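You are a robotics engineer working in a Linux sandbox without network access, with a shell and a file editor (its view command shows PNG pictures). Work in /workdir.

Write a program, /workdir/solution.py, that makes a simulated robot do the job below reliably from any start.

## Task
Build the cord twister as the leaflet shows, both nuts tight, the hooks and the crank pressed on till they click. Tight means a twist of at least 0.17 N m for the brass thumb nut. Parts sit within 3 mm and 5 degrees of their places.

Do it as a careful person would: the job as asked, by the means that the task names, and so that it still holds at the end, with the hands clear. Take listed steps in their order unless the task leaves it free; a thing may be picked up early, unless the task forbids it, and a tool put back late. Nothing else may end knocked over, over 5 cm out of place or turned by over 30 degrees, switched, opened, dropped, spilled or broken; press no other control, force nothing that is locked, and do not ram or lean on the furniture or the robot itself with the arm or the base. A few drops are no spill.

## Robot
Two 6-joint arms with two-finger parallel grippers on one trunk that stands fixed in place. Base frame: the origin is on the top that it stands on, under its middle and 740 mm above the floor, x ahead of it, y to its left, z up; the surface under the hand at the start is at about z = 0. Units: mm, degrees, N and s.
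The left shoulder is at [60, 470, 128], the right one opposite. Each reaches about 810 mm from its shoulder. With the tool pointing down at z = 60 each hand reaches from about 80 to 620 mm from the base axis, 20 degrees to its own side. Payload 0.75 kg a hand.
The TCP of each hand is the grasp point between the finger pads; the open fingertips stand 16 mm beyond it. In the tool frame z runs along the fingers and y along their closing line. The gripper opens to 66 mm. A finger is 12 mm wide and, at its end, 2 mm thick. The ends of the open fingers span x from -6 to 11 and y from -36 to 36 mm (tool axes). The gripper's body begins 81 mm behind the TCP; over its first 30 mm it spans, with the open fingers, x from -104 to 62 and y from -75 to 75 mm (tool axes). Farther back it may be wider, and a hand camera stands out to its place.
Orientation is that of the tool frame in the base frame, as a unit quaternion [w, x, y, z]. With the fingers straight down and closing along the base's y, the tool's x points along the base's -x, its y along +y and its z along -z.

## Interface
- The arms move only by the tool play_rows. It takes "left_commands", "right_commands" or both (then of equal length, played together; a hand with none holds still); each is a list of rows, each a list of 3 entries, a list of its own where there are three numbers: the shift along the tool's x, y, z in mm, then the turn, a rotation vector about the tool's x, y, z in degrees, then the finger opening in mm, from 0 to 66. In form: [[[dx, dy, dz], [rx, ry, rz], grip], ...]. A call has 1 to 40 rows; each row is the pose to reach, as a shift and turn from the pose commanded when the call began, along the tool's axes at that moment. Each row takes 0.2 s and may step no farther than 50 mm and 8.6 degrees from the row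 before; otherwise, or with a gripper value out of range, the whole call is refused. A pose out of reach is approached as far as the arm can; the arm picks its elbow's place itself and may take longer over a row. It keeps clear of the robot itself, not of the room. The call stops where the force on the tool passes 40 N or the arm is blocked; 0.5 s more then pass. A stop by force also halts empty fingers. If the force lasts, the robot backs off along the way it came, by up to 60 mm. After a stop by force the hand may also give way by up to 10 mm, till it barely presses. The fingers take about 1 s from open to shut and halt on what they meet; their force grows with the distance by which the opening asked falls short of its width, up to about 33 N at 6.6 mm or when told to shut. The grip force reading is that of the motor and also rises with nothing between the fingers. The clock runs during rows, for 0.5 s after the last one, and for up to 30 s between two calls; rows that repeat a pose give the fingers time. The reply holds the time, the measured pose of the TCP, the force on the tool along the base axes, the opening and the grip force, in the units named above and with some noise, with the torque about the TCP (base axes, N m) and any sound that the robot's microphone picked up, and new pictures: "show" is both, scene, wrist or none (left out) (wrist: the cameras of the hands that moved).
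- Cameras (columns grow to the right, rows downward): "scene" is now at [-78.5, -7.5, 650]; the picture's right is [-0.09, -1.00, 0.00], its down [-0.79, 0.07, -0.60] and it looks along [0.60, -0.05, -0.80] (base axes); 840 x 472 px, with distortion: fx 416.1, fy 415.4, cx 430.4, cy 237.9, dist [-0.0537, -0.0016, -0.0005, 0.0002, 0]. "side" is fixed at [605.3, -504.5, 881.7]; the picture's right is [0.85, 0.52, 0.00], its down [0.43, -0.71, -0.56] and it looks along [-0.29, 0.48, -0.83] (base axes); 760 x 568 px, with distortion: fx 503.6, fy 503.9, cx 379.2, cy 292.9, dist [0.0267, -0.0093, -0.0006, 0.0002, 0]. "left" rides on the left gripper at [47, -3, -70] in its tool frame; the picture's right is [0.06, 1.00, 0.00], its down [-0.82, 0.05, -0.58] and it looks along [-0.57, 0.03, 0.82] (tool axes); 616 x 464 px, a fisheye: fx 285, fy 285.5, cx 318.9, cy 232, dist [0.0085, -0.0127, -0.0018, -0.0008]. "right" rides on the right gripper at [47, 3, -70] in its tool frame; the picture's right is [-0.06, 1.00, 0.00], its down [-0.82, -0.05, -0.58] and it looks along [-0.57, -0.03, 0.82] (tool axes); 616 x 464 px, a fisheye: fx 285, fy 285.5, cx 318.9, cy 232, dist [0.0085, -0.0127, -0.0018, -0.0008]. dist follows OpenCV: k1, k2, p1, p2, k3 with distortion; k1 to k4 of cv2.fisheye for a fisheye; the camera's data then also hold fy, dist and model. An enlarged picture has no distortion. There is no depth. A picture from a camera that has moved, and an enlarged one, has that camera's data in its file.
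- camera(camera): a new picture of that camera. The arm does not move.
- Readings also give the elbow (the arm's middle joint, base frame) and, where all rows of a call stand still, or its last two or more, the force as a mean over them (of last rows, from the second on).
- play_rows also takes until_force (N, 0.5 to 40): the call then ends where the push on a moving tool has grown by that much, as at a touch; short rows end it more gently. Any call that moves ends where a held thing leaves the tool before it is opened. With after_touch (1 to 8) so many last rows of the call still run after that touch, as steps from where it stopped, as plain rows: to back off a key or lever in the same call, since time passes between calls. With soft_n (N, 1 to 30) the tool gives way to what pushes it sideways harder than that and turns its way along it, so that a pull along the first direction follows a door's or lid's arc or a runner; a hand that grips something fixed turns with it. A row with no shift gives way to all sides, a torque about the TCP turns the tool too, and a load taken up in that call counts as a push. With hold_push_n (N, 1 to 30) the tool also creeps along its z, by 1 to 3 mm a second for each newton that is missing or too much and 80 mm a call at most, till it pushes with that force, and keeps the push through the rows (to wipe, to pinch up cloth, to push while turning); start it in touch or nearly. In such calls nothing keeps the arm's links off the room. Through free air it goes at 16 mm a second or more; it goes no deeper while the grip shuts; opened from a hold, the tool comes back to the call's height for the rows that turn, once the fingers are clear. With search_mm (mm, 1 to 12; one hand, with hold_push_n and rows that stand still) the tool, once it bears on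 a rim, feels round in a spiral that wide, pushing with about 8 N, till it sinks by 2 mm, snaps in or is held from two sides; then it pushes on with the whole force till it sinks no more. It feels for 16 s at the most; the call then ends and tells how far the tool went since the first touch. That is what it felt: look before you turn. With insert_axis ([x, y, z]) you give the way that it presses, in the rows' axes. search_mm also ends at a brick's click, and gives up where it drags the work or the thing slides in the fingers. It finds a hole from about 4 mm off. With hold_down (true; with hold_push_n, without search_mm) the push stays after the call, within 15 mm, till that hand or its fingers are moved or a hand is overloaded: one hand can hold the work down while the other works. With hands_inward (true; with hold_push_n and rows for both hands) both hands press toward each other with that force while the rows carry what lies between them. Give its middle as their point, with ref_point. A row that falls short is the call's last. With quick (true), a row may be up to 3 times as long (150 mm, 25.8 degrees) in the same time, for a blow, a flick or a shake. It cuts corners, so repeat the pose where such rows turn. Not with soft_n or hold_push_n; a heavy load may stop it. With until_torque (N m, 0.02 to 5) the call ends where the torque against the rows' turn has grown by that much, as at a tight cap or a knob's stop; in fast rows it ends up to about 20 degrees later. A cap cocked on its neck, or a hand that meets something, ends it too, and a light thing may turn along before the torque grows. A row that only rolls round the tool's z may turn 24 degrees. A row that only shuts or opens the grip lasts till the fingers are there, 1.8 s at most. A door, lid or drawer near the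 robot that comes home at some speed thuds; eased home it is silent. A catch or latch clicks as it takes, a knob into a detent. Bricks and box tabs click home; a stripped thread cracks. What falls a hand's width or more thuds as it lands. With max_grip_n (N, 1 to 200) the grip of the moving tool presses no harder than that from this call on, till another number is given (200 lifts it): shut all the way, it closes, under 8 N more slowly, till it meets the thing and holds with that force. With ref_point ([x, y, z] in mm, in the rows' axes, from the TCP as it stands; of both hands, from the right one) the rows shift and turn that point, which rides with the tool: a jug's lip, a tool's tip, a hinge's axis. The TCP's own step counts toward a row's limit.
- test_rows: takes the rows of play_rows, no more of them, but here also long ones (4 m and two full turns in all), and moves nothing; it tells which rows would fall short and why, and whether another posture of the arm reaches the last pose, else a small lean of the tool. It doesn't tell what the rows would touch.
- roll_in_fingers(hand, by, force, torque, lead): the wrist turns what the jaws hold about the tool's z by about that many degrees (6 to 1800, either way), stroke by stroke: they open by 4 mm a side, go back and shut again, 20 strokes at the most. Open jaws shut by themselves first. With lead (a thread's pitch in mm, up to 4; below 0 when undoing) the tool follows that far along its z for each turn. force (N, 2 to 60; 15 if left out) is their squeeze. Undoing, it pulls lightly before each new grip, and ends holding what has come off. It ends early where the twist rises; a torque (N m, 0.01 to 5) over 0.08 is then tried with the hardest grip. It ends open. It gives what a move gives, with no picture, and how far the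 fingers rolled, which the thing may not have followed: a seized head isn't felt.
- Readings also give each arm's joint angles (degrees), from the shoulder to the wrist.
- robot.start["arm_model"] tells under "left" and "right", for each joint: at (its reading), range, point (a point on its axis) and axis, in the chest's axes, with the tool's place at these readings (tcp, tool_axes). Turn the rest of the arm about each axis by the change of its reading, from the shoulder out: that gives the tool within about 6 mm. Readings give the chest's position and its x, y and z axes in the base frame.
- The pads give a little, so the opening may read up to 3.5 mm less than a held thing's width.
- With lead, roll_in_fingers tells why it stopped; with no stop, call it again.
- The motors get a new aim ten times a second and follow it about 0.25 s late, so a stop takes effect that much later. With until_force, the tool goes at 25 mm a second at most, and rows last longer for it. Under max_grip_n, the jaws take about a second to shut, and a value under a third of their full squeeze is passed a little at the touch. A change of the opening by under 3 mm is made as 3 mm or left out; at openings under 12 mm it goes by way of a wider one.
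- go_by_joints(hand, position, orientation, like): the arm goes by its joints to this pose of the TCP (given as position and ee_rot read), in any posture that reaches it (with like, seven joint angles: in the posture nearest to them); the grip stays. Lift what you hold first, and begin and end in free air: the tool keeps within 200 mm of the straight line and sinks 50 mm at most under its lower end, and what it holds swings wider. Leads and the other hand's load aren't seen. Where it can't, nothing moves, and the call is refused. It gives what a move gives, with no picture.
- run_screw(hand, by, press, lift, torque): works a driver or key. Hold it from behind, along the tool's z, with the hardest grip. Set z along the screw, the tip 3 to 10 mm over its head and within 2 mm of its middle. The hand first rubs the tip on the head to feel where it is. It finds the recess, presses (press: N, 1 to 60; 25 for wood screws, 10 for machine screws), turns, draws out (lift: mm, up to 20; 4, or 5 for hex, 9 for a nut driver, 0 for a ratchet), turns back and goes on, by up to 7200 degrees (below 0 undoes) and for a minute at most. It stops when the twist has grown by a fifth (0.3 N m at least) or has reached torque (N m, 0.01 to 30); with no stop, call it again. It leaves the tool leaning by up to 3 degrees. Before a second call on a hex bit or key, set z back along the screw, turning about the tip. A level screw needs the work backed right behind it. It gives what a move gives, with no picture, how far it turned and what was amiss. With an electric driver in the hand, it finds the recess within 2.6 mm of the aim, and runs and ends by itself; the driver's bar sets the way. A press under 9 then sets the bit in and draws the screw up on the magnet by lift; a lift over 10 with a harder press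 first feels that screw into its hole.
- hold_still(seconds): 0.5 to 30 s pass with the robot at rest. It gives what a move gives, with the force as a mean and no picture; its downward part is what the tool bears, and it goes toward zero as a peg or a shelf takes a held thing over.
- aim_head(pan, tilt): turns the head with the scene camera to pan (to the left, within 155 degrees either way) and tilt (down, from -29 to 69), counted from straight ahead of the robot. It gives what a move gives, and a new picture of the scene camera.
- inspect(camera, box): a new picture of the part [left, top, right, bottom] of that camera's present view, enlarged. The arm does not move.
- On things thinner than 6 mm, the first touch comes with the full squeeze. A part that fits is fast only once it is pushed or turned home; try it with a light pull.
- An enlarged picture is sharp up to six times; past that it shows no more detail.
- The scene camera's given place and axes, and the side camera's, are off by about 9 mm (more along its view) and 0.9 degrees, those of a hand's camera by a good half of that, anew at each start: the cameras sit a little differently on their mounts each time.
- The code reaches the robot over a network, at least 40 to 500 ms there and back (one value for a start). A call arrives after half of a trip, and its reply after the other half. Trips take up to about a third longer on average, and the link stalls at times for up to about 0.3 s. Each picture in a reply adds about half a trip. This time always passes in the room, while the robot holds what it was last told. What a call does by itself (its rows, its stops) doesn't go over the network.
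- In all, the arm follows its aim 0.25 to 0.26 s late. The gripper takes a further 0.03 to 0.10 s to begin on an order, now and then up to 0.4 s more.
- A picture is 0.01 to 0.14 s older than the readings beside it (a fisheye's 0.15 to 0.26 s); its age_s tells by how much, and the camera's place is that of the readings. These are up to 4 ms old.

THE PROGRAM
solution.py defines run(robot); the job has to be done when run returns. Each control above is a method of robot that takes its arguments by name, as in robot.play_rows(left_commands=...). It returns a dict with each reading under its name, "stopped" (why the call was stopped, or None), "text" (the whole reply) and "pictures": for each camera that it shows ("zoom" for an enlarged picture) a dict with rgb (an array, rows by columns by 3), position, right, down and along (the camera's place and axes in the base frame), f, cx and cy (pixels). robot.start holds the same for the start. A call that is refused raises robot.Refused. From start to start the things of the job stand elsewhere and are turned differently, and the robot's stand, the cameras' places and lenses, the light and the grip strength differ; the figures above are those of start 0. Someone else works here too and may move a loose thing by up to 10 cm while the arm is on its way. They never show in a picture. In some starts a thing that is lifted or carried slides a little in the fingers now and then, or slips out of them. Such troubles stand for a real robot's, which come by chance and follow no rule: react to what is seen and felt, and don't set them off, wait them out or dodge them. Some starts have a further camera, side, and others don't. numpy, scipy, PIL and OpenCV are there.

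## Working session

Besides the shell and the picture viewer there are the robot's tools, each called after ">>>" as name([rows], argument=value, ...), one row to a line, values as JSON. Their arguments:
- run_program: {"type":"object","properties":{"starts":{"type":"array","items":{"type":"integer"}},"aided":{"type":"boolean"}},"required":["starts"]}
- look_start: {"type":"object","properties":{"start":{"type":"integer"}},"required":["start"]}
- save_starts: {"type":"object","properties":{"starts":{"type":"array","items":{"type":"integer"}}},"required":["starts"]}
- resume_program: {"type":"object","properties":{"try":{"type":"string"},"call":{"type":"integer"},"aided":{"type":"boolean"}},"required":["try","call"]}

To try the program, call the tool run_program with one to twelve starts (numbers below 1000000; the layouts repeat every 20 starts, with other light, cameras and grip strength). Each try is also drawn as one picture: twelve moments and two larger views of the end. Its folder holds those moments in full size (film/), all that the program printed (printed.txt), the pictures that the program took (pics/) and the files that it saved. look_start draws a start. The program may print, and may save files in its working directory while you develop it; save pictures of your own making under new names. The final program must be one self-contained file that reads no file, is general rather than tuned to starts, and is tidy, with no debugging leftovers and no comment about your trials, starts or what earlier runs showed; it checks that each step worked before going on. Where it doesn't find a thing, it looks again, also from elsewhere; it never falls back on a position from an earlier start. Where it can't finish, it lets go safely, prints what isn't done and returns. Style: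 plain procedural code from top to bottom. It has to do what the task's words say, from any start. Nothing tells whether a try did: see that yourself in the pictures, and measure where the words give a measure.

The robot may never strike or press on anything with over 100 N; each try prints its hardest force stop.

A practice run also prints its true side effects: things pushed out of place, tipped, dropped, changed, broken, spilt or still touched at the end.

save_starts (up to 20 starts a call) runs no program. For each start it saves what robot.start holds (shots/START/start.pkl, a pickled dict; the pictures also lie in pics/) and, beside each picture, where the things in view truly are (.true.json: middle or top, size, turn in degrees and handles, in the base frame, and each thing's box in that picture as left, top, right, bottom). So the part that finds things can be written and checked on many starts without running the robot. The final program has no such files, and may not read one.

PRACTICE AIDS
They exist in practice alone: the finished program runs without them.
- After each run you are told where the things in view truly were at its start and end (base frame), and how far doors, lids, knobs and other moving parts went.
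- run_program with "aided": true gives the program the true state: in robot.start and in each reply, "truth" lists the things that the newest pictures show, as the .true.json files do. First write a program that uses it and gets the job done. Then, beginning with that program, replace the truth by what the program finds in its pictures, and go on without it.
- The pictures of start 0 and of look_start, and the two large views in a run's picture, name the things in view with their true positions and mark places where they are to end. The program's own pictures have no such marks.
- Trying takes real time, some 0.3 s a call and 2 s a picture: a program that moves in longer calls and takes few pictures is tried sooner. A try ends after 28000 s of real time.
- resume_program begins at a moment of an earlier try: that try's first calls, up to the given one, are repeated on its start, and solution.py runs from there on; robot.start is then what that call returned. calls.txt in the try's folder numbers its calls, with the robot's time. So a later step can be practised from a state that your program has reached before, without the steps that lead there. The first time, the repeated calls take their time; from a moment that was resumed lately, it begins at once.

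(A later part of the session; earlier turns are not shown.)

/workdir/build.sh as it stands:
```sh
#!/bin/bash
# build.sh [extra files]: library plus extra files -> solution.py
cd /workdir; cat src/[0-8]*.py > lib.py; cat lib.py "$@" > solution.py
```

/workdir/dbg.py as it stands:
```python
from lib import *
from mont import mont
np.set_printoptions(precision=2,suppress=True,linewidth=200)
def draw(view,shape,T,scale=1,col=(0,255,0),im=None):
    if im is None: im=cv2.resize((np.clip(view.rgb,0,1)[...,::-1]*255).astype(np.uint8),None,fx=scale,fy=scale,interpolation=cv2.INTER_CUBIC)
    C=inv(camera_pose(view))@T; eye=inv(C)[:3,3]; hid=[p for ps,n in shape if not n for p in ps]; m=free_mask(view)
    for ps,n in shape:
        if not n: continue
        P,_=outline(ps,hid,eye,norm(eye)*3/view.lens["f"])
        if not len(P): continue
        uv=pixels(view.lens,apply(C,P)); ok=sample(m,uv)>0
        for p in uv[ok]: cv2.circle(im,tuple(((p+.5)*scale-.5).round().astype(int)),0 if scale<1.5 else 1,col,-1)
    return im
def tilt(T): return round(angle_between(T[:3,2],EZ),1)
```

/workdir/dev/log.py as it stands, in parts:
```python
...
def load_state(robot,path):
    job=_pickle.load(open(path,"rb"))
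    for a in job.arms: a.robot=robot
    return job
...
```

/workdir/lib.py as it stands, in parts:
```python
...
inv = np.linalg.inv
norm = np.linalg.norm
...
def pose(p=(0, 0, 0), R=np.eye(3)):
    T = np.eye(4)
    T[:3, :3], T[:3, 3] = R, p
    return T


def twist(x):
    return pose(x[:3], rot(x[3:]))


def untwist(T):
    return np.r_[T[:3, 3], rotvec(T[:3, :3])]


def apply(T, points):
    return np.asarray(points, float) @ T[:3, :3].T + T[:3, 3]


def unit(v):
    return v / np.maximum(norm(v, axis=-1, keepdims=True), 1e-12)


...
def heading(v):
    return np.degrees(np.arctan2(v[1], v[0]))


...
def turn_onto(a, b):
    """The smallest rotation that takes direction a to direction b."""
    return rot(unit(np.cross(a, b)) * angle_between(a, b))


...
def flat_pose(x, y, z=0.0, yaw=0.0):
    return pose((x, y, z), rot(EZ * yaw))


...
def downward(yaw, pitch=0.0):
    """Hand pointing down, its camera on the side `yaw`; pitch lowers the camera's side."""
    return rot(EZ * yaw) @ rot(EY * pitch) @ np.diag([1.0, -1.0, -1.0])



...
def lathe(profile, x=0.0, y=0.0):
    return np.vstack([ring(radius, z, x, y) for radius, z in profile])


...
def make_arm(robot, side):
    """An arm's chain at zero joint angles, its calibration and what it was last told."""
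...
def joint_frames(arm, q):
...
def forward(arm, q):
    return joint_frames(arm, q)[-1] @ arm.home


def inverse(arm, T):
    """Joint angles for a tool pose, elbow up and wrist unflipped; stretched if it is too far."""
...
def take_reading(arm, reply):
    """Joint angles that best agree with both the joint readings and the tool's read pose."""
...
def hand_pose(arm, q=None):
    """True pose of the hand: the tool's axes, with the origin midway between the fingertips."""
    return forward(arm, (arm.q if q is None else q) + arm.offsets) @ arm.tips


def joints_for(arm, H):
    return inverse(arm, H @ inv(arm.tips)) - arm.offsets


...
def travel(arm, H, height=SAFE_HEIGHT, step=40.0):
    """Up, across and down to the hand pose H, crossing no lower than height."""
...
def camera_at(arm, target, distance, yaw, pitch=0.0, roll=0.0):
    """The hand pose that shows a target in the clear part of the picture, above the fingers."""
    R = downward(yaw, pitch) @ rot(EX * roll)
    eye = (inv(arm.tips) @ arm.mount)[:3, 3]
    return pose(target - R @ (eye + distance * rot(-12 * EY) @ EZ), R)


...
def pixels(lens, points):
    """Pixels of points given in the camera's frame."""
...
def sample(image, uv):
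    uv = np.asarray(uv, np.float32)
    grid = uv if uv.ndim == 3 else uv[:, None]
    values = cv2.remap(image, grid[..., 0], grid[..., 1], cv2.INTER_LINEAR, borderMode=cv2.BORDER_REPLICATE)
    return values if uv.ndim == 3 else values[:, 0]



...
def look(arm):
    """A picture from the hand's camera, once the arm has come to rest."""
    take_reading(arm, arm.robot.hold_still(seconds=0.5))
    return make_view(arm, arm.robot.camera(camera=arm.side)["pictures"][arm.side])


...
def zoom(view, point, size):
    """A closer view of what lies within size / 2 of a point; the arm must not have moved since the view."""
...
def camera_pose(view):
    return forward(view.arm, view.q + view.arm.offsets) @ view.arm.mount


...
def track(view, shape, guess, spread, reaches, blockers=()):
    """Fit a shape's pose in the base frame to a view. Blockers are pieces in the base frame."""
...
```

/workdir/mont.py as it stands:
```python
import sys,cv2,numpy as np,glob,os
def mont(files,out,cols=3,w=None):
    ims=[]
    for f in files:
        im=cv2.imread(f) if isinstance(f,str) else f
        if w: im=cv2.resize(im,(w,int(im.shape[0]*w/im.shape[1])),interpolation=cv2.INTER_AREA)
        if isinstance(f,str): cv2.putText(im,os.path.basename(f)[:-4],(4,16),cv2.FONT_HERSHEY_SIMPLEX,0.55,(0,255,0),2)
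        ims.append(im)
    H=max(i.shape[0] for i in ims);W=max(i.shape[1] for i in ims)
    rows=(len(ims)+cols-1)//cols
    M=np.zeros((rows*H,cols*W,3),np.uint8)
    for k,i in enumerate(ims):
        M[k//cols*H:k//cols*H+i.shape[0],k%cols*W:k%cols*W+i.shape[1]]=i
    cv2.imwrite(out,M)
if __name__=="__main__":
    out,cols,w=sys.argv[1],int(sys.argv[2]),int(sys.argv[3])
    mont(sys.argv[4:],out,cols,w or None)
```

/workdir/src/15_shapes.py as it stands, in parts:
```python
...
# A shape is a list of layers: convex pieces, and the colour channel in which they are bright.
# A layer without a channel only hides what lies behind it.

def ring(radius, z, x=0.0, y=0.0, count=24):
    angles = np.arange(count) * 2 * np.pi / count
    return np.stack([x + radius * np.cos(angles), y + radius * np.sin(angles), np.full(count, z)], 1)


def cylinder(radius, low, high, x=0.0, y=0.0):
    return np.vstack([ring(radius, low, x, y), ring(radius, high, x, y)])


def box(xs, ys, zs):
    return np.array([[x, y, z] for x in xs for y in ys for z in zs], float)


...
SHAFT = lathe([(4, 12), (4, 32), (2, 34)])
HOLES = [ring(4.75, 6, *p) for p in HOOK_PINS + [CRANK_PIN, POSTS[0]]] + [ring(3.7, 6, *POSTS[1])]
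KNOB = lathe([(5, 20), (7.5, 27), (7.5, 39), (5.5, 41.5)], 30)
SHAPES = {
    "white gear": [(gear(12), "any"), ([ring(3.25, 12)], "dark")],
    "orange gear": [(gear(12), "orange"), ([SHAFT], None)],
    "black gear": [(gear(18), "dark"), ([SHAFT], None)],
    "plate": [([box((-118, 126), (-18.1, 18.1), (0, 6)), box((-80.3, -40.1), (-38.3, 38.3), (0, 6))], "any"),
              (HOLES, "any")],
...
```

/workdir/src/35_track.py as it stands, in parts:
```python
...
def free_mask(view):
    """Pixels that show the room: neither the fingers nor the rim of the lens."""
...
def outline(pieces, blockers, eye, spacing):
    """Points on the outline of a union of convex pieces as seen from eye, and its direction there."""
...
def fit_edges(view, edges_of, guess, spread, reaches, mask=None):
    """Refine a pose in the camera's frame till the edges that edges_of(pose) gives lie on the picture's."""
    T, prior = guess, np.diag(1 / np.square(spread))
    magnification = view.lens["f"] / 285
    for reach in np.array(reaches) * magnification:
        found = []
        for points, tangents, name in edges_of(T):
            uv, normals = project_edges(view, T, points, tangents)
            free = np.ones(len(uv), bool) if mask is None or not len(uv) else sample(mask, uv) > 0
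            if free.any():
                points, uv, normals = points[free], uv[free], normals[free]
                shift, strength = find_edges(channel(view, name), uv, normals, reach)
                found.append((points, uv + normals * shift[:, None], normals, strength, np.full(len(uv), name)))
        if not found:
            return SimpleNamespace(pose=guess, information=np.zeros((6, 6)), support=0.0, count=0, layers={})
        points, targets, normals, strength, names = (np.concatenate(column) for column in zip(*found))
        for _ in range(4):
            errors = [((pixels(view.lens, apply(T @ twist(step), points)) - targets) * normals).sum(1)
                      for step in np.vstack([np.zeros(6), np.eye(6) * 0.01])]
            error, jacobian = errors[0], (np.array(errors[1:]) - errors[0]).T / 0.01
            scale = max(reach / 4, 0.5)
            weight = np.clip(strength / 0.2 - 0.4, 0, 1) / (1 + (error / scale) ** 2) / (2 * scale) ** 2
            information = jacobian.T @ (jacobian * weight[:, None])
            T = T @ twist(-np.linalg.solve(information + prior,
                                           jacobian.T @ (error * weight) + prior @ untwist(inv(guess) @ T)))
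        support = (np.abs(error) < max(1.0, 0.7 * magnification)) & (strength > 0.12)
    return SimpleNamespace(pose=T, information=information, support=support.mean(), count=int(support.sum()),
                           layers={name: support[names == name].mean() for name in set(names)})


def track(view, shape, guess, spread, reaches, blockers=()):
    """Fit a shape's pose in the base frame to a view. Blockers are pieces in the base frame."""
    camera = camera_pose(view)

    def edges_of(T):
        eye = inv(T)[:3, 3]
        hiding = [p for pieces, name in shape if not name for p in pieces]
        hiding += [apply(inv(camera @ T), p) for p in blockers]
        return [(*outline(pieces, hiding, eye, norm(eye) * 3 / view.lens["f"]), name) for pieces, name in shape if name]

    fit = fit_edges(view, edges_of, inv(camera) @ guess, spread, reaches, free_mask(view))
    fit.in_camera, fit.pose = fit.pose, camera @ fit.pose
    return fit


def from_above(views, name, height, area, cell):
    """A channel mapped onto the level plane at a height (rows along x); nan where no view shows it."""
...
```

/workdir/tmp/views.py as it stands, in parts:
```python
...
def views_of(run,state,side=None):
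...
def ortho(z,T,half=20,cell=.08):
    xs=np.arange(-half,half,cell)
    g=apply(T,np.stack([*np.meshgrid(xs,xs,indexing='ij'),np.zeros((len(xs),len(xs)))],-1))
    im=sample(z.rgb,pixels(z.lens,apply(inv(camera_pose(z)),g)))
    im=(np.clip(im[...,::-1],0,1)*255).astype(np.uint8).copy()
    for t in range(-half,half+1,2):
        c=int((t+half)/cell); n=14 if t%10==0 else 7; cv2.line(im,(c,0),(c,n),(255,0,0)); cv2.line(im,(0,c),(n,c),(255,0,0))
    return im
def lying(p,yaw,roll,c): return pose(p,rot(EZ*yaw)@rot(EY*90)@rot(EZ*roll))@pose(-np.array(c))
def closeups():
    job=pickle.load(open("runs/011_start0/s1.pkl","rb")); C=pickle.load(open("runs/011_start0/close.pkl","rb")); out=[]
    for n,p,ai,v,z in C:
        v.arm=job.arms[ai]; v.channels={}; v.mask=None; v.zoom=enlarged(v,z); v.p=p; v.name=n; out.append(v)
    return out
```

```bash
cd /workdir && cat > tmp/hookf.py <<'E'
from tmp.views import *
C=closeups(); job,V=views_of('018_start0','runs/018_start0/s1.pkl')
def shape(R,L,ct,cb): return [([lathe([(R-cb,0),(R,cb),(R,L-ct),(R-ct,L)])],"red")]
items=[(C[8].zoom,[308,-216,15],103),(C[9].zoom,[308,-216,15],103),(C[10].zoom,[308,-216,15],103),(V[0].zoom,[308,-216,15],103),(C[11].zoom,C[11].p,-56),(C[12].zoom,C[12].p,18)]
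print([c.p for c in C[8:13]])
for prm in ((8,21,2,1),(8,20,2,1),(7.75,20,1.5,1),(7.5,20,1.5,1),(8,20,1.5,.8)):
    print(prm)
    for z,p,w in items:
        f=track(z,shape(*prm),lying(p,w,0,(0,0,20)),(3,3,3,4,4,.1),(8,5,3,2,1.2,1,.7)); print("  %.2f"%f.support,apply(f.pose,[0,0,10]),f.pose[:3,2])
ims=[]
for z,p,w in (items[0],items[4],items[5]):
    f=track(z,shape(8,20,2,1),lying(p,w,0,(0,0,20)),(3,3,3,4,4,.1),(8,5,3,2,1.2,1,.7)); c=apply(f.pose,[0,0,20]); c[2]=15
    ims.append(ortho(z,flat_pose(*c,heading(f.pose[:,2])),24))
mont(ims,'tmp/m.png',3)
E
./py tmp/hookf.py
```

```text
[array([ 310., -216.,   14.]), array([ 310., -216.,   14.]), array([ 310., -216.,   14.]), array([ 385., -266.,   14.]), array([ 385., -266.,   14.])]
(8, 21, 2, 1)
  1.00 [ 310.49 -227.56   12.17] [-0.23  0.97 -0.05]
  0.76 [ 313.92 -225.61   11.1 ] [-0.23  0.97 -0.01]
  0.94 [ 311.19 -227.24   15.22] [-0.23  0.97  0.05]
  0.90 [ 311.95 -226.88   12.33] [-0.2   0.98 -0.04]
  0.10 [ 377.21 -257.22   13.52] [ 0.56 -0.83 -0.03]
  0.80 [ 373.87 -275.     11.62] [ 0.96  0.3  -0.01]
(8, 20, 2, 1)
  1.00 [ 310.35 -226.86   14.63] [-0.23  0.97  0.02]
  0.86 [ 308.95 -225.76   15.49] [-0.23  0.97 -0.  ]
  0.95 [ 310.96 -226.37   15.5 ] [-0.23  0.97 -0.02]
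  0.93 [ 309.72 -226.11   15.19] [-0.24  0.97  0.01]
  0.10 [ 377.53 -258.21   13.57] [ 0.55 -0.84 -0.03]
  1.00 [ 373.45 -270.63   15.43] [0.95 0.32 0.02]
(7.75, 20, 1.5, 1)
  0.96 [ 310.25 -226.65   17.82] [-0.23  0.97 -0.03]
  0.79 [ 308.92 -225.86   15.86] [-0.22  0.98 -0.02]
  0.96 [ 310.03 -223.58   18.34] [-0.23  0.97  0.05]
  0.88 [ 309.13 -226.03   16.33] [-0.22  0.98 -0.01]
  0.08 [ 377.59 -258.07   13.52] [ 0.56 -0.83 -0.04]
  0.95 [ 373.15 -269.88   16.4 ] [ 0.96  0.29 -0.01]
(7.5, 20, 1.5, 1)
  0.79 [ 310.17 -226.8    17.27] [-0.23  0.97 -0.02]
  0.71 [ 308.74 -225.78   16.33] [-0.23  0.97 -0.  ]
  0.95 [ 309.   -220.42   21.36] [-0.23  0.97  0.1 ]
  0.71 [ 308.24 -225.84   17.88] [-0.21  0.98 -0.03]
  0.11 [ 377.33 -258.43   13.62] [ 0.53 -0.85 -0.03]
  0.74 [ 373.17 -269.73   16.85] [ 0.95  0.3  -0.01]
(8, 20, 1.5, 0.8)
  1.00 [ 310.37 -226.91   13.97] [-0.23  0.97  0.02]
  0.84 [ 309.87 -225.62   14.64] [-0.24  0.97  0.01]
  0.94 [ 311.1  -226.86   15.26] [-0.23  0.97  0.03]
  0.93 [ 310.47 -226.22   14.17] [-0.24  0.97  0.01]
  0.11 [ 377.07 -258.48   13.46] [ 0.56 -0.83 -0.04]
  0.95 [ 373.44 -270.62   15.43] [0.95 0.31 0.  ]
```

View /workdir/tmp/m.png

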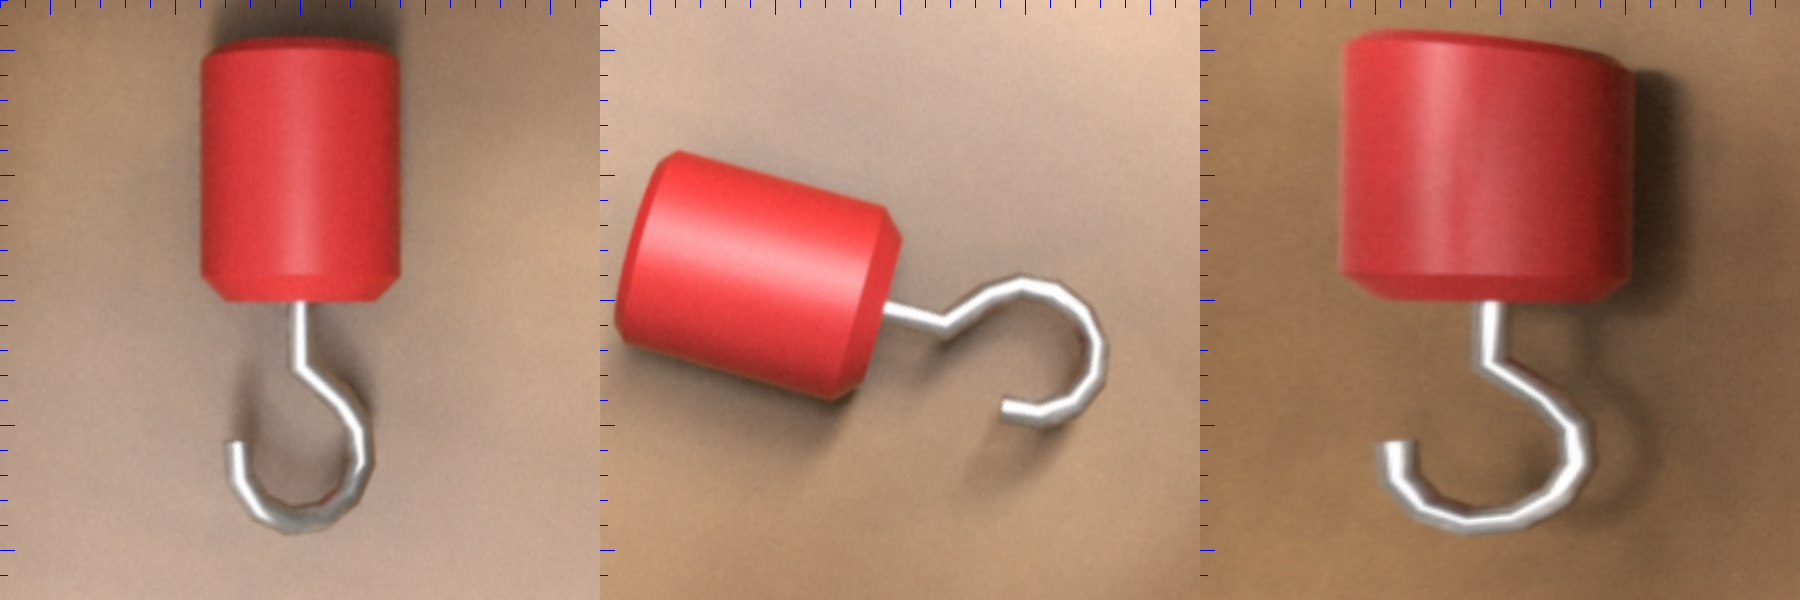

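```bash
cd /workdir && cat > tmp/crankf.py <<'E'
from tmp.views import *
C=closeups()
ims=[]
for k in (13,15,16):
    z=C[k].zoom
    ims.append(ortho(z,flat_pose(C[k].p[0],C[k].p[1],15.5,0),30,.1))
print([ (c.p,camera_pose(c)[:3,3]) for c in C[13:17]])
mont(ims,'tmp/m.png',3)
E
./py tmp/crankf.py
```

```text
[(array([ 233., -250.,   14.]), array([ 228.03, -250.21,  168.8 ])), (array([ 233., -250.,   14.]), array([ 124.47, -248.37,  118.64])), (array([ 233., -250.,   14.]), array([ 232.94, -349.64,  127.31])), (array([ 233., -250.,   14.]), array([ 234.5 , -148.54,  131.3 ]))]
```

View /workdir/tmp/m.png

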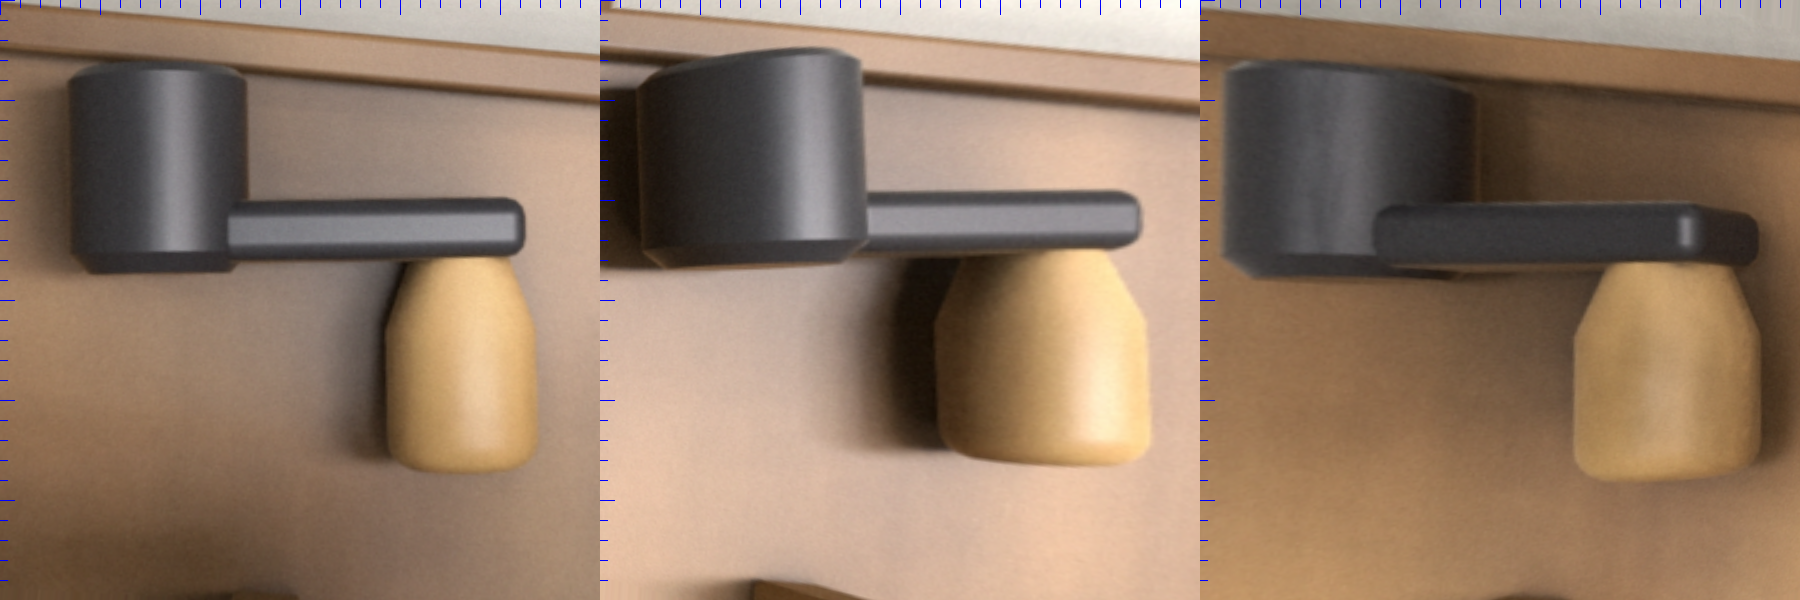

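```bash
cd /workdir && cat > tmp/stiff.py <<'E'
from dbg import *
import pickle,sys
for run in ('010_start0','010_start13','013_start0','013_start25'):
  L=pickle.load(open(f'runs/{run}/log.pkl','rb'))
  robot=SimpleNamespace(start=L[0][2])
  for side in ('left','right'):
    arm=make_arm(robot,side); T=forward(arm,arm.q); X=[];Y=[];Q=[]
    for c,k,r in L[1:]:
        if c=='play_rows' and side+'_commands' in k:
            if r['stopped'] or 'reach' in r['text'] or 'hold_push_n' in k: break
            row=k[side+'_commands'][-1]; T=T@twist(np.r_[row[0],row[1]])
        elif c!='hold_still': continue
        take_reading(arm,r); cmd=inverse(arm,T)
        fr=joint_frames(arm,arm.q); tcp=forward(arm,arm.q)[:3,3]
        F=np.array(r[side+'_ft_force']); M=np.array(r[side+'_ft_torque'])
        tau=[(A[:3,:3]@a)@(np.cross(tcp-apply(A,p),F)/1000+M) for A,p,a in zip(fr,arm.points,arm.axes)]
        if np.abs(cmd-arm.q).max()<5: X.append(cmd-arm.q);Y.append(tau)
    X=np.array(X);Y=np.array(Y)
    K=[np.polyfit(X[:,j],Y[:,j],1) for j in range(6)]
    print(run,side,len(X),'K',np.array(K)[:,0],'b',np.array(K)[:,1],'res',np.array([np.std(Y[:,j]-np.polyval(K[j],X[:,j])) for j in range(6)]),'sdX',X.std(0))
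E
./py tmp/stiff.py
```

```text
010_start0 left 31 K [ 0.02  0.24 -2.84 -0.04  0.71 -0.01] b [ 0.11  0.25 -1.15  0.03 -0.82  0.01] res [0.32 0.54 1.8  0.15 1.69 0.02] sdX [0.44 0.75 0.47 0.38 0.4  0.5 ]
010_start0 right 37 K [-0.46  0.5  -3.54 -0.24 -1.08  0.  ] b [ 0.06 -0.29 -0.96 -0.03 -0.82 -0.  ] res [0.5  1.25 2.15 0.22 1.81 0.03] sdX [0.7  0.6  0.5  0.59 0.33 0.63]
010_start13 left 36 K [ 0.15  0.47 -1.53 -0.06  1.02  0.01] b [-0.05  0.32 -0.65  0.01 -0.76  0.  ] res [0.54 0.71 2.35 0.08 1.92 0.03] sdX [0.34 0.8  0.75 0.42 0.46 0.39]
010_start13 right 40 K [-0.06  0.48 -1.73 -0.12 -0.07  0.02] b [-0.03 -0.21 -1.29 -0.04 -0.75 -0.01] res [0.26 0.91 2.04 0.14 1.64 0.03] sdX [0.43 0.6  0.68 0.52 0.46 0.51]
013_start0 left 60 K [-0.16  0.38 -1.14 -0.1  -0.49 -0.05] b [ 0.    0.39  0.13 -0.   -0.35  0.01] res [0.21 0.9  1.82 0.13 1.35 0.03] sdX [0.14 0.48 0.46 0.19 0.32 0.2 ]
013_start0 right 60 K [-0.08  0.27 -1.55 -0.08  0.06  0.01] b [-0.03  0.3  -0.61  0.01 -0.57  0.  ] res [0.22 0.94 1.85 0.12 1.35 0.03] sdX [0.2  0.52 0.45 0.27 0.35 0.24]
013_start25 left 60 K [ 0.27  0.6  -0.94  0.09 -0.71 -0.04] b [ 0.01  0.56  0.16  0.   -0.37 -0.  ] res [0.28 0.87 2.   0.13 1.47 0.03] sdX [0.11 0.51 0.51 0.23 0.39 0.18]
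013_start25 right 60 K [-0.04  0.25 -0.3  -0.11 -0.91  0.01] b [-0.05  0.56 -0.23  0.   -0.57  0.01] res [0.18 0.84 1.87 0.1  1.3  0.02] sdX [0.12 0.51 0.45 0.23 0.36 0.16]
```

```bash
cd /workdir
python - <<'E'
s=open('src/15_shapes.py').read()
s=s.replace('''# A layer without a channel only hides what lies behind it.''','''# Each layer hides those before it; one without a channel does nothing else.''')
s=s.replace('''KNOB = lathe([(5, 20), (7.5, 27), (7.5, 39), (5.5, 41.5)], 30)\n''','''KNOB = lathe([(5, 19), (7.5, 26), (7.5, 37.5), (6.8, 39.3), (5, 40)], 30)
CRANK_ARM = np.vstack([box((5, 36), (-5, 5), (14, 18)), box((5, 35), (-6, 6), (14, 18)), box((5, 35), (-5, 5), (13, 19))])
''')
a=s.index('    "hook":'); b=s.index('}',a)
s=s[:a]+'''    "hook": [([lathe([(7, 0), (8, 1), (8, 18), (6, 20)])], "any"), ([ring(6, 20)], "any"), ([cylinder(0.85, 20, 25)], "any")],
    "crank": [([lathe([(8, 0), (9, 1), (9, 18), (7, 20)]), CRANK_ARM], "any"), ([KNOB], "any")],
'''+s[b:]
s=s.replace('([SHAFT], None)','([SHAFT], "any")')
open('src/15_shapes.py','w').write(s)
s=open('src/35_track.py').read()
s=s.replace('''    T, prior = guess, np.diag(1 / np.square(spread))
''','''    T, prior = guess, inv(spread) if np.ndim(spread) == 2 else np.diag(1 / np.square(spread))
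''')
a=s.index('    def edges_of(T):\n        eye'); b=s.index('    fit = fit_edges(view, edges_of, inv(camera)')
s=s[:a]+'''    def edges_of(T):
        eye = inv(T)[:3, 3]
        hiding, edges = [apply(inv(camera @ T), p) for p in blockers], []
        for pieces, name in shape[::-1]:
            if np.ptp(pieces[0][:, 2]) == 0 and unit(eye - pieces[0][0])[2] < 0.25:
                continue
            if name:
                edges.append((*outline(pieces, hiding, eye, norm(eye) * 3 / view.lens["f"]), name))
            hiding += pieces
        return edges

'''+s[b:]
s=s.replace('''def track(view''','''def spread_about(T, frame, spread):
    """Covariance of a pose T that may be off by `spread` along and about the axes of another frame."""
    link = inv(T) @ frame
    slopes = np.array([untwist(link @ twist(0.01 * step) @ inv(link)) / 0.01 for step in np.eye(6)]).T
    return slopes @ np.diag(np.square(spread)) @ slopes.T


def track(view''')
open('src/35_track.py','w').write(s)
s=open('dbg.py').read()
s=s.replace('''hid=[p for ps,n in shape if not n for p in ps]; m=free_mask(view)
    for ps,n in shape:
        if not n: continue
        P,_=outline(ps,hid,eye,norm(eye)*3/view.lens["f"])''','''hid=[]; m=free_mask(view)
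    for ps,n in shape[::-1]:
        if np.ptp(ps[0][:,2])==0 and unit(eye-ps[0][0])[2]<.25: continue
        P=outline(ps,hid,eye,norm(eye)*3/view.lens["f"])[0] if n else []; hid=hid+ps''')
open('dbg.py','w').write(s)
E
./build.sh; cat > tmp/hookf.py <<'E'
from tmp.views import *
C=closeups(); job,V=views_of('018_start0','runs/018_start0/s1.pkl'); ims=[]
sh=SHAPES["hook"]
for z,p,w in [(C[8].zoom,[308,-216,15],103),(C[9].zoom,[308,-216,15],103),(C[10].zoom,[308,-216,15],103),(C[12].zoom,C[12].p,18),(V[0].zoom,[308,-216,15],103)]:
    f=track(z,sh,lying(p,w,0,(0,0,20)),(3,3,3,4,4,.1),(8,5,3,2,1.2,1,.7)); print("  %.2f"%f.support,apply(f.pose,[0,0,10]),f.pose[:3,2])
ims.append(draw(z,sh,f.pose,1.3)); T=f.pose
held=inv(V[2].hand)@T; print(untwist(held))
z=V[3].zoom; g=z.hand@held
for d in ([0,0,0,0,0,0],[2,0,2,0,0,0],[-2,0,2,0,8,0],[0,0,-3,0,-8,0]):
    fr=g@pose((0,0,12)); g2=fr@twist(np.array(d,float))@inv(fr)@g
    f=track(z,sh,g2,spread_about(g2,fr,(2,1,2,1.5,5,.1)),(6,4,3,2,1.2,1,.7)); print("%.2f"%f.support,untwist(inv(g)@f.pose),(inv(z.hand)@f.pose)[:3,3],np.sqrt(np.diag(inv(f.information+1e-3*np.eye(6)))))
ims.append(draw(z,sh,f.pose,1.3))
sh=SHAPES["crank"]
for k in (13,14,15,16):
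    z=C[k].zoom; f=track(z,sh,lying(C[k].p,1,90,(14,0,20)),(3,3,3,4,4,4),(8,5,3,2,1.2,1,.7)); print("  %.2f"%f.support,apply(f.pose,[30,0,30]),f.pose[:3,2],f.pose[:3,0]); ims.append(draw(z,sh,f.pose,1.3))
mont(ims,'tmp/m.png',3)
E
./py tmp/hookf.py
```

```text
  0.85 [ 310.31 -226.71   13.92] [-0.23  0.97 -0.09]
  0.98 [ 308.84 -225.76   15.55] [-0.24  0.97 -0.  ]
  0.95 [ 310.76 -225.76   16.03] [-0.23  0.97 -0.  ]
  0.94 [ 373.36 -270.26   15.7 ] [0.95 0.32 0.01]
  0.97 [ 309.47 -226.08   15.47] [-0.23  0.97  0.  ]
[ -9.2   -3.23   4.24 165.12  -1.11  68.38]
0.26 [ 0.54 -0.44  1.32 -3.31 -2.63  0.  ] [-7.88 -2.83  3.68] [0.14 0.12 0.53 0.38 0.43 3.17]
0.24 [ 2.   -0.01  1.65 -0.5  -0.29  0.  ] [-6.62 -3.27  4.48] [0.19 0.16 0.46 0.46 0.42 3.43]
0.30 [-2.71  0.01  4.36 -2.22  4.23 -0.16] [-8.04 -3.35 -0.76] [0.16 0.09 0.43 0.3  0.45 3.3 ]
0.25 [  3.02   0.51  -3.26  -0.42 -11.79   0.03] [-9.38 -3.67  8.69] [0.23 0.26 0.63 0.73 0.63 3.41]
  0.93 [ 239.81 -233.87   14.54] [ 1.    0.01 -0.01] [-0.01  1.   -0.01]
  0.88 [ 239.47 -232.75   14.41] [1.   0.02 0.02] [-0.02  1.   -0.05]
  0.96 [ 239.24 -235.18   14.35] [1.   0.02 0.03] [-0.01  1.   -0.06]
  0.83 [ 240.52 -233.37   14.94] [1.   0.01 0.01] [-0.01  1.   -0.05]
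```

View /workdir/tmp/m.png

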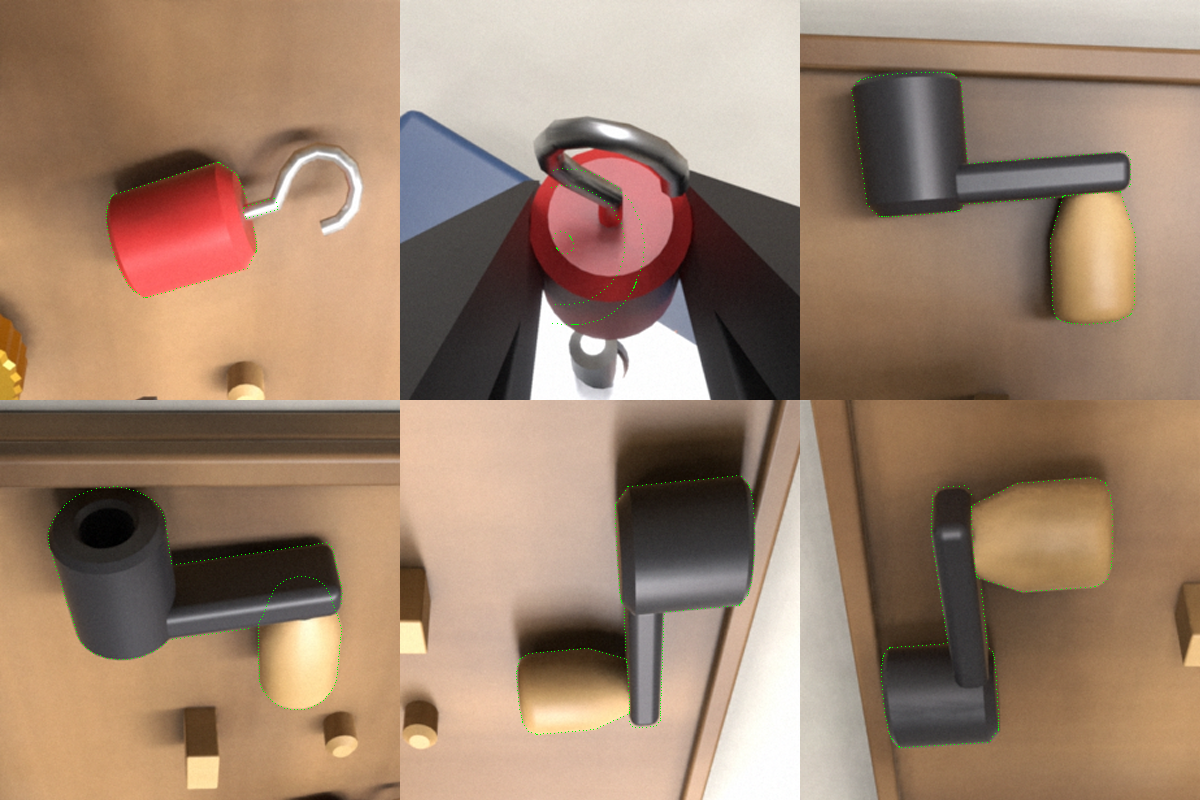

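```bash
cd /workdir && cat > tmp/hookf.py <<'E'
from tmp.views import *
job,V=views_of('018_start0','runs/018_start0/s1.pkl'); ims=[]
sh=SHAPES["hook"]
f=track(V[0].zoom,sh,lying([308,-216,15],103,0,(0,0,20)),(3,3,3,4,4,.1),(8,5,3,2,1.2,1,.7))
def centred(held,point):
    axis=unit(held[:3,2]*[1,0,1]); R=turn_onto(held[:3,2],axis)@held[:3,:3]
    return pose(apply(held,point)*[1,0,1]-R@point,R)
held=centred(inv(V[2].hand)@f.pose,np.array([0,0,12.])); print(untwist(held))
z=V[3].zoom; g=z.hand@held
for d in ([0,0,0,0,0,0],[2,0,2,0,0,0],[-2,0,2,0,8,0],[0,0,-3,0,-8,0],[3,0,0,0,0,0],[0,0,0,0,15,0]):
    fr=g@pose((0,0,12)); g2=fr@twist(np.array(d,float))@inv(fr)@g
    f=track(z,sh,g2,spread_about(g2,fr,(2,1,2,1.5,5,.1)),(6,4,3,2,1.2,1,.7)); print("%.2f"%f.support,untwist(inv(g)@f.pose),(inv(z.hand)@f.pose)[:3,3],np.sqrt(np.diag(inv(f.information+1e-3*np.eye(6)))))
    ims.append(draw(z,sh,f.pose,1.5))
mont(ims[:3],'tmp/m.png',3)
E
./py tmp/hookf.py
```

```text
[  -9.21   -0.      4.24 -166.25    0.24  -68.84]
0.73 [-0.22 -0.29  0.56 -0.02  1.32 -0.  ] [-8.96  0.29  3.69] [0.05 0.05 0.19 0.17 0.15 1.63]
0.61 [-1.1  -0.17  3.83 -0.73  7.19  0.  ] [-7.27  0.17  0.76] [0.1  0.07 0.31 0.25 0.35 2.31]
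0.76 [-0.22 -0.29  0.58 -0.02  1.32 -0.  ] [-8.95  0.29  3.68] [0.05 0.05 0.19 0.17 0.15 1.63]
0.57 [ 0.05 -0.31  0.58 -0.22 -6.3   0.02] [-8.76  0.31  3.86] [0.04 0.05 0.43 0.16 0.19 2.09]
0.55 [ 4.03 -0.48  2.81 -1.8  -8.09 -0.01] [-4.37  0.47  5.11] [0.07 0.12 0.5  0.37 0.37 2.4 ]
0.59 [-0.44 -0.43 -0.23 -3.02  8.78 -0.4 ] [-9.68  0.43  4.09] [0.11 0.06 0.32 0.22 0.38 2.18]
```

View /workdir/tmp/m.png

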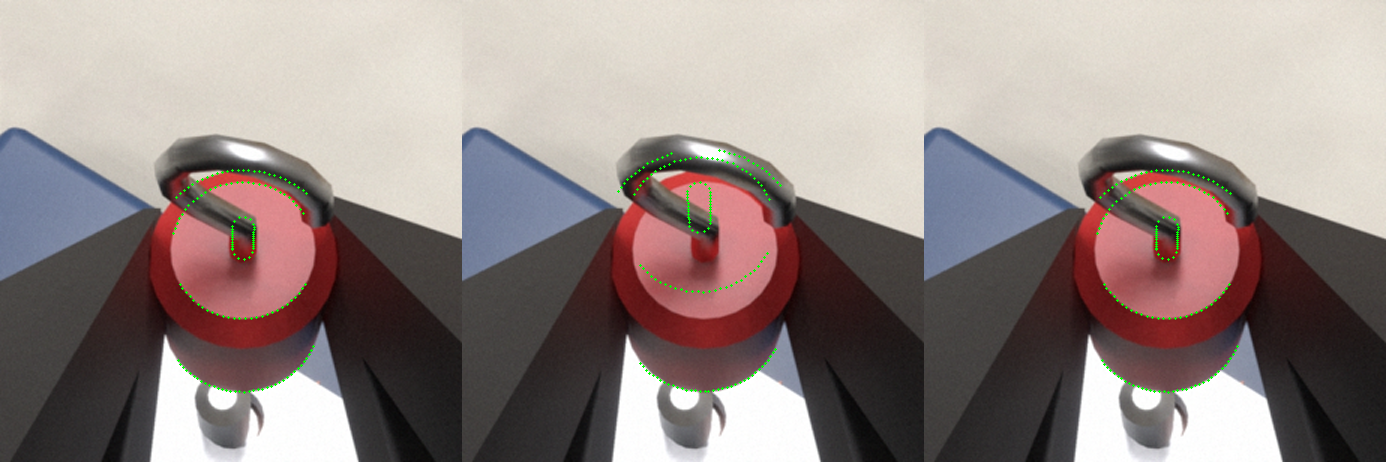

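```bash
cd /workdir && cat > tmp/leaf.py <<'E'
from dbg import *
import pickle
T=pickle.load(open('tmp/truth20.pkl','rb'))
T=T if isinstance(T,list) else [T[k] for k in sorted(T)]
for k,th in enumerate(T):
    th=list(th.values()) if isinstance(th,dict) else th
    l=[t for t in th if 'leaflet' in t['name']]; b=[t for t in th if t['name'].endswith('bed')]
    far=max((t['centre'] for t in th if any(n in t['name'] for n in ('gear','nut','hook'))),key=lambda c:c[0])
    B=flat_pose(*b[0]['centre'][:2],0,b[0]['yaw']) if b else None
    print(k,l and (l[0]['centre'],l[0]['size'],l[0]['yaw']),'bed',b and (b[0]['centre'][:2],b[0]['yaw']),B is not None and apply(B,[114,0,0])[:2].round(),far[:2])
print(set(t['name'] for th in T for t in (th.values() if isinstance(th,dict) else th)))
E
./py tmp/leaf.py
```

```text
0 ([617.0, -117.0, 133.0], [420.0, 193.0, 265.0], -87.0) bed ([339.0, -14.0], -25.0) [442. -62.] [442.0, 144.0]
1 [] bed ([376.0, 97.0], -90.0) [376. -17.] [476.0, 486.0]
2 ([579.0, 15.0, 133.0], [420.0, 193.0, 265.0], -91.0) bed ([275.0, 29.0], -105.0) [245. -81.] [459.0, -203.0]
3 ([578.0, -54.0, 133.0], [420.0, 193.0, 265.0], -89.0) bed ([280.0, 12.0], -30.0) [379. -45.] [470.0, 403.0]
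4 ([627.0, 78.0, 133.0], [420.0, 193.0, 265.0], -91.0) bed ([316.0, 38.0], 172.0) [203.  54.] [519.0, 410.0]
5 [] bed ([328.0, -32.0], 42.0) [413.  44.] [518.0, -311.0]
6 [] bed ([313.0, 45.0], -158.0) [207.   2.] [514.0, -291.0]
7 [] bed ([290.0, -37.0], -18.0) [398. -72.] [438.0, 412.0]
8 [] bed ([264.0, -11.0], -17.0) [373. -44.] [430.0, -248.0]
9 ([570.0, -20.0, 133.0], [420.0, 193.0, 265.0], -90.0) bed ([258.0, -31.0], 30.0) [357.  26.] [436.0, -295.0]
10 ([570.0, -20.0, 133.0], [420.0, 193.0, 265.0], -90.0) bed ([280.0, -13.0], -36.0) [372. -80.] [443.0, -251.0]
11 [] bed ([319.0, 57.0], 174.0) [206.  69.] [480.0, 511.0]
12 [] bed ([360.0, 76.0], 22.0) [466. 119.] [490.0, -135.0]
13 [] bed ([319.0, 39.0], 76.0) [347. 150.] [478.0, -235.0]
14 ([576.0, -12.0, 133.0], [420.0, 193.0, 265.0], -90.0) bed ([278.0, 53.0], -4.0) [392.  45.] [434.0, -190.0]
15 [] bed ([348.0, 8.0], 154.0) [246.  58.] [518.0, -286.0]
16 [] bed ([309.0, 32.0], -1.0) [423.  30.] [484.0, -171.0]
17 [] bed ([278.0, -39.0], 17.0) [387.  -6.] [461.0, -276.0]
18 ([570.0, -20.0, 133.0], [420.0, 193.0, 265.0], -90.0) bed ([262.0, 29.0], 11.0) [374.  51.] [465.0, -354.0]
19 [] bed ([317.0, 0.0], 165.0) [207.  30.] [515.0, -247.0]
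{'black crank', 'large black gear', 'plain white gear', 'parts board', 'brass thumb nut', 'orange hook gear', 'leaflet', 'cover plate', 'cord twister bed', 'yellow t-shirt', 'red hook'}
```

```bash
cd /workdir && cat > dev/t10.py <<'E'
def main(robot):
    job=load_state(robot,"/workdir/runs/010_start0/s1.pkl"); L,R=job.arms
    travel(L,pose((330,110,120),downward(180))); out=[]
    for yaw in (180,270,90):
        travel(L,pose((330,110,120),downward(yaw))); take_reading(L,robot.hold_still(seconds=.5))
        if yaw==180:
            H=camera_at(R,np.array([340,110,230.]),330,255,80); print(joints_for(R,H)); travel(R,H)
        v=look(R); z=zoom(v,np.array([340,110,230.]),300); out.append((hand_pose(L),camera_pose(v),z.lens,z.rgb))
    _pickle.dump(out,open("g.pkl","wb"))
E
./build.sh dev/log.py dev/t10.py
```

```text
(no output)
```

>>> resume_program(try="010_start0", call=56)

```text
start 0: the program ran to its end; ended at 139 s after 21 calls; force stops 0; side effects: none; picture: runs/019_start0/film.png
truly, at the start (base frame, mm): cord twister bed middle [339.0, -14.0, 26.0], turned -25.0 degrees; plain white gear middle [384.0, 183.0, 12.0], turned -176.0 degrees; plain white gear middle [309.0, 225.0, 12.0], turned 8.0 degrees; orange hook gear middle [427.0, 367.0, 23.0], turned -110.0 degrees; orange hook gear middle [442.0, 144.0, 20.0], turned -16.0 degrees; orange hook gear middle [413.0, 285.0, 23.0], turned -134.0 degrees; large black gear middle [304.0, 360.0, 23.0], turned 26.0 degrees; cover plate middle [333.0, -371.0, 17.0], turned -5.0 degrees; brass thumb nut middle [410.0, -314.0, 13.0], turned 80.0 degrees; brass thumb nut middle [330.0, -268.0, 13.0], turned -156.0 degrees; red hook middle [306.0, -214.0, 14.0], turned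 -167.0 degrees; red hook middle [415.0, -196.0, 14.0], turned 34.0 degrees; red hook middle [381.0, -264.0, 14.0], turned 108.0 degrees; black crank middle [229.0, -248.0, 14.0], turned 91.0 degrees; parts board middle [339.0, -302.0, 10.0], turned -95.0 degrees; leaflet middle [617.0, -117.0, 133.0], turned -87.0 degrees
truly, at the end (base frame, mm): cord twister bed middle [339.0, -14.0, 26.0], turned -25.0 degrees; plain white gear middle [384.0, 183.0, 12.0], turned -176.0 degrees; plain white gear middle [309.0, 225.0, 12.0], turned 8.0 degrees; orange hook gear middle [427.0, 367.0, 23.0], turned -110.0 degrees; orange hook gear middle [442.0, 144.0, 20.0], turned -16.0 degrees; orange hook gear middle [413.0, 285.0, 23.0], turned -134.0 degrees; large black gear middle [304.0, 360.0, 23.0], turned 26.0 degrees; cover plate middle [333.0, -371.0, 17.0], turned -5.0 degrees; brass thumb nut middle [410.0, -314.0, 13.0], turned 80.0 degrees; brass thumb nut middle [330.0, -268.0, 13.0], turned -156.0 degrees; red hook middle [306.0, -214.0, 14.0], turned -167.0 degrees; red hook middle [415.0, -196.0, 14.0], turned 34.0 degrees; red hook middle [381.0, -264.0, 14.0], turned 108.0 degrees; black crank middle [229.0, -248.0, 14.0], turned 91.0 degrees; parts board middle [361.0, 279.0, 7.0], turned -91.0 degrees; parts board middle [339.0, -302.0, 10.0], turned -95.0 degrees
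[  43.2  -18.9  137.6  114.4   35.7 -126.3]
```

```bash
cd /workdir && cat > tmp/grip.py <<'E'
from dbg import *
import pickle
ims=[]
for H,Cm,lens,rgb in pickle.load(open('runs/019_start0/g.pkl','rb')):
    eye=apply(inv(H),Cm[:3,3]); ax=0 if abs(eye[1])>abs(eye[0]) else 1
    us=np.arange(-140,140,.5); hs=np.arange(260,-20,-.5)
    g=np.zeros((len(hs),len(us),3)); g[...,ax]=us[None]; g[...,2]=-hs[:,None]
    im=sample(rgb,pixels(lens,apply(inv(Cm)@H,g))); im=(np.clip(im[...,::-1],0,1)**.6*255).astype(np.uint8).copy()
    for t in range(-120,140,20): cv2.line(im,(2*(t+140),550),(2*(t+140),560),(0,0,255)); cv2.putText(im,str(t),(2*(t+140)-12,545),0,.35,(0,0,255))
    for t in range(0,260,20): cv2.line(im,(0,2*(260-t)),(10,2*(260-t)),(0,0,255)); cv2.putText(im,str(t),(12,2*(260-t)+4),0,.35,(0,0,255))
    print(eye); ims.append(im)
mont(ims,'tmp/m.png',3)
E
./py tmp/grip.py
```

```text
[  78.95 -323.72  -95.07]
[ 320.44   78.11 -108.44]
[-321.6   -81.88  -96.33]
```

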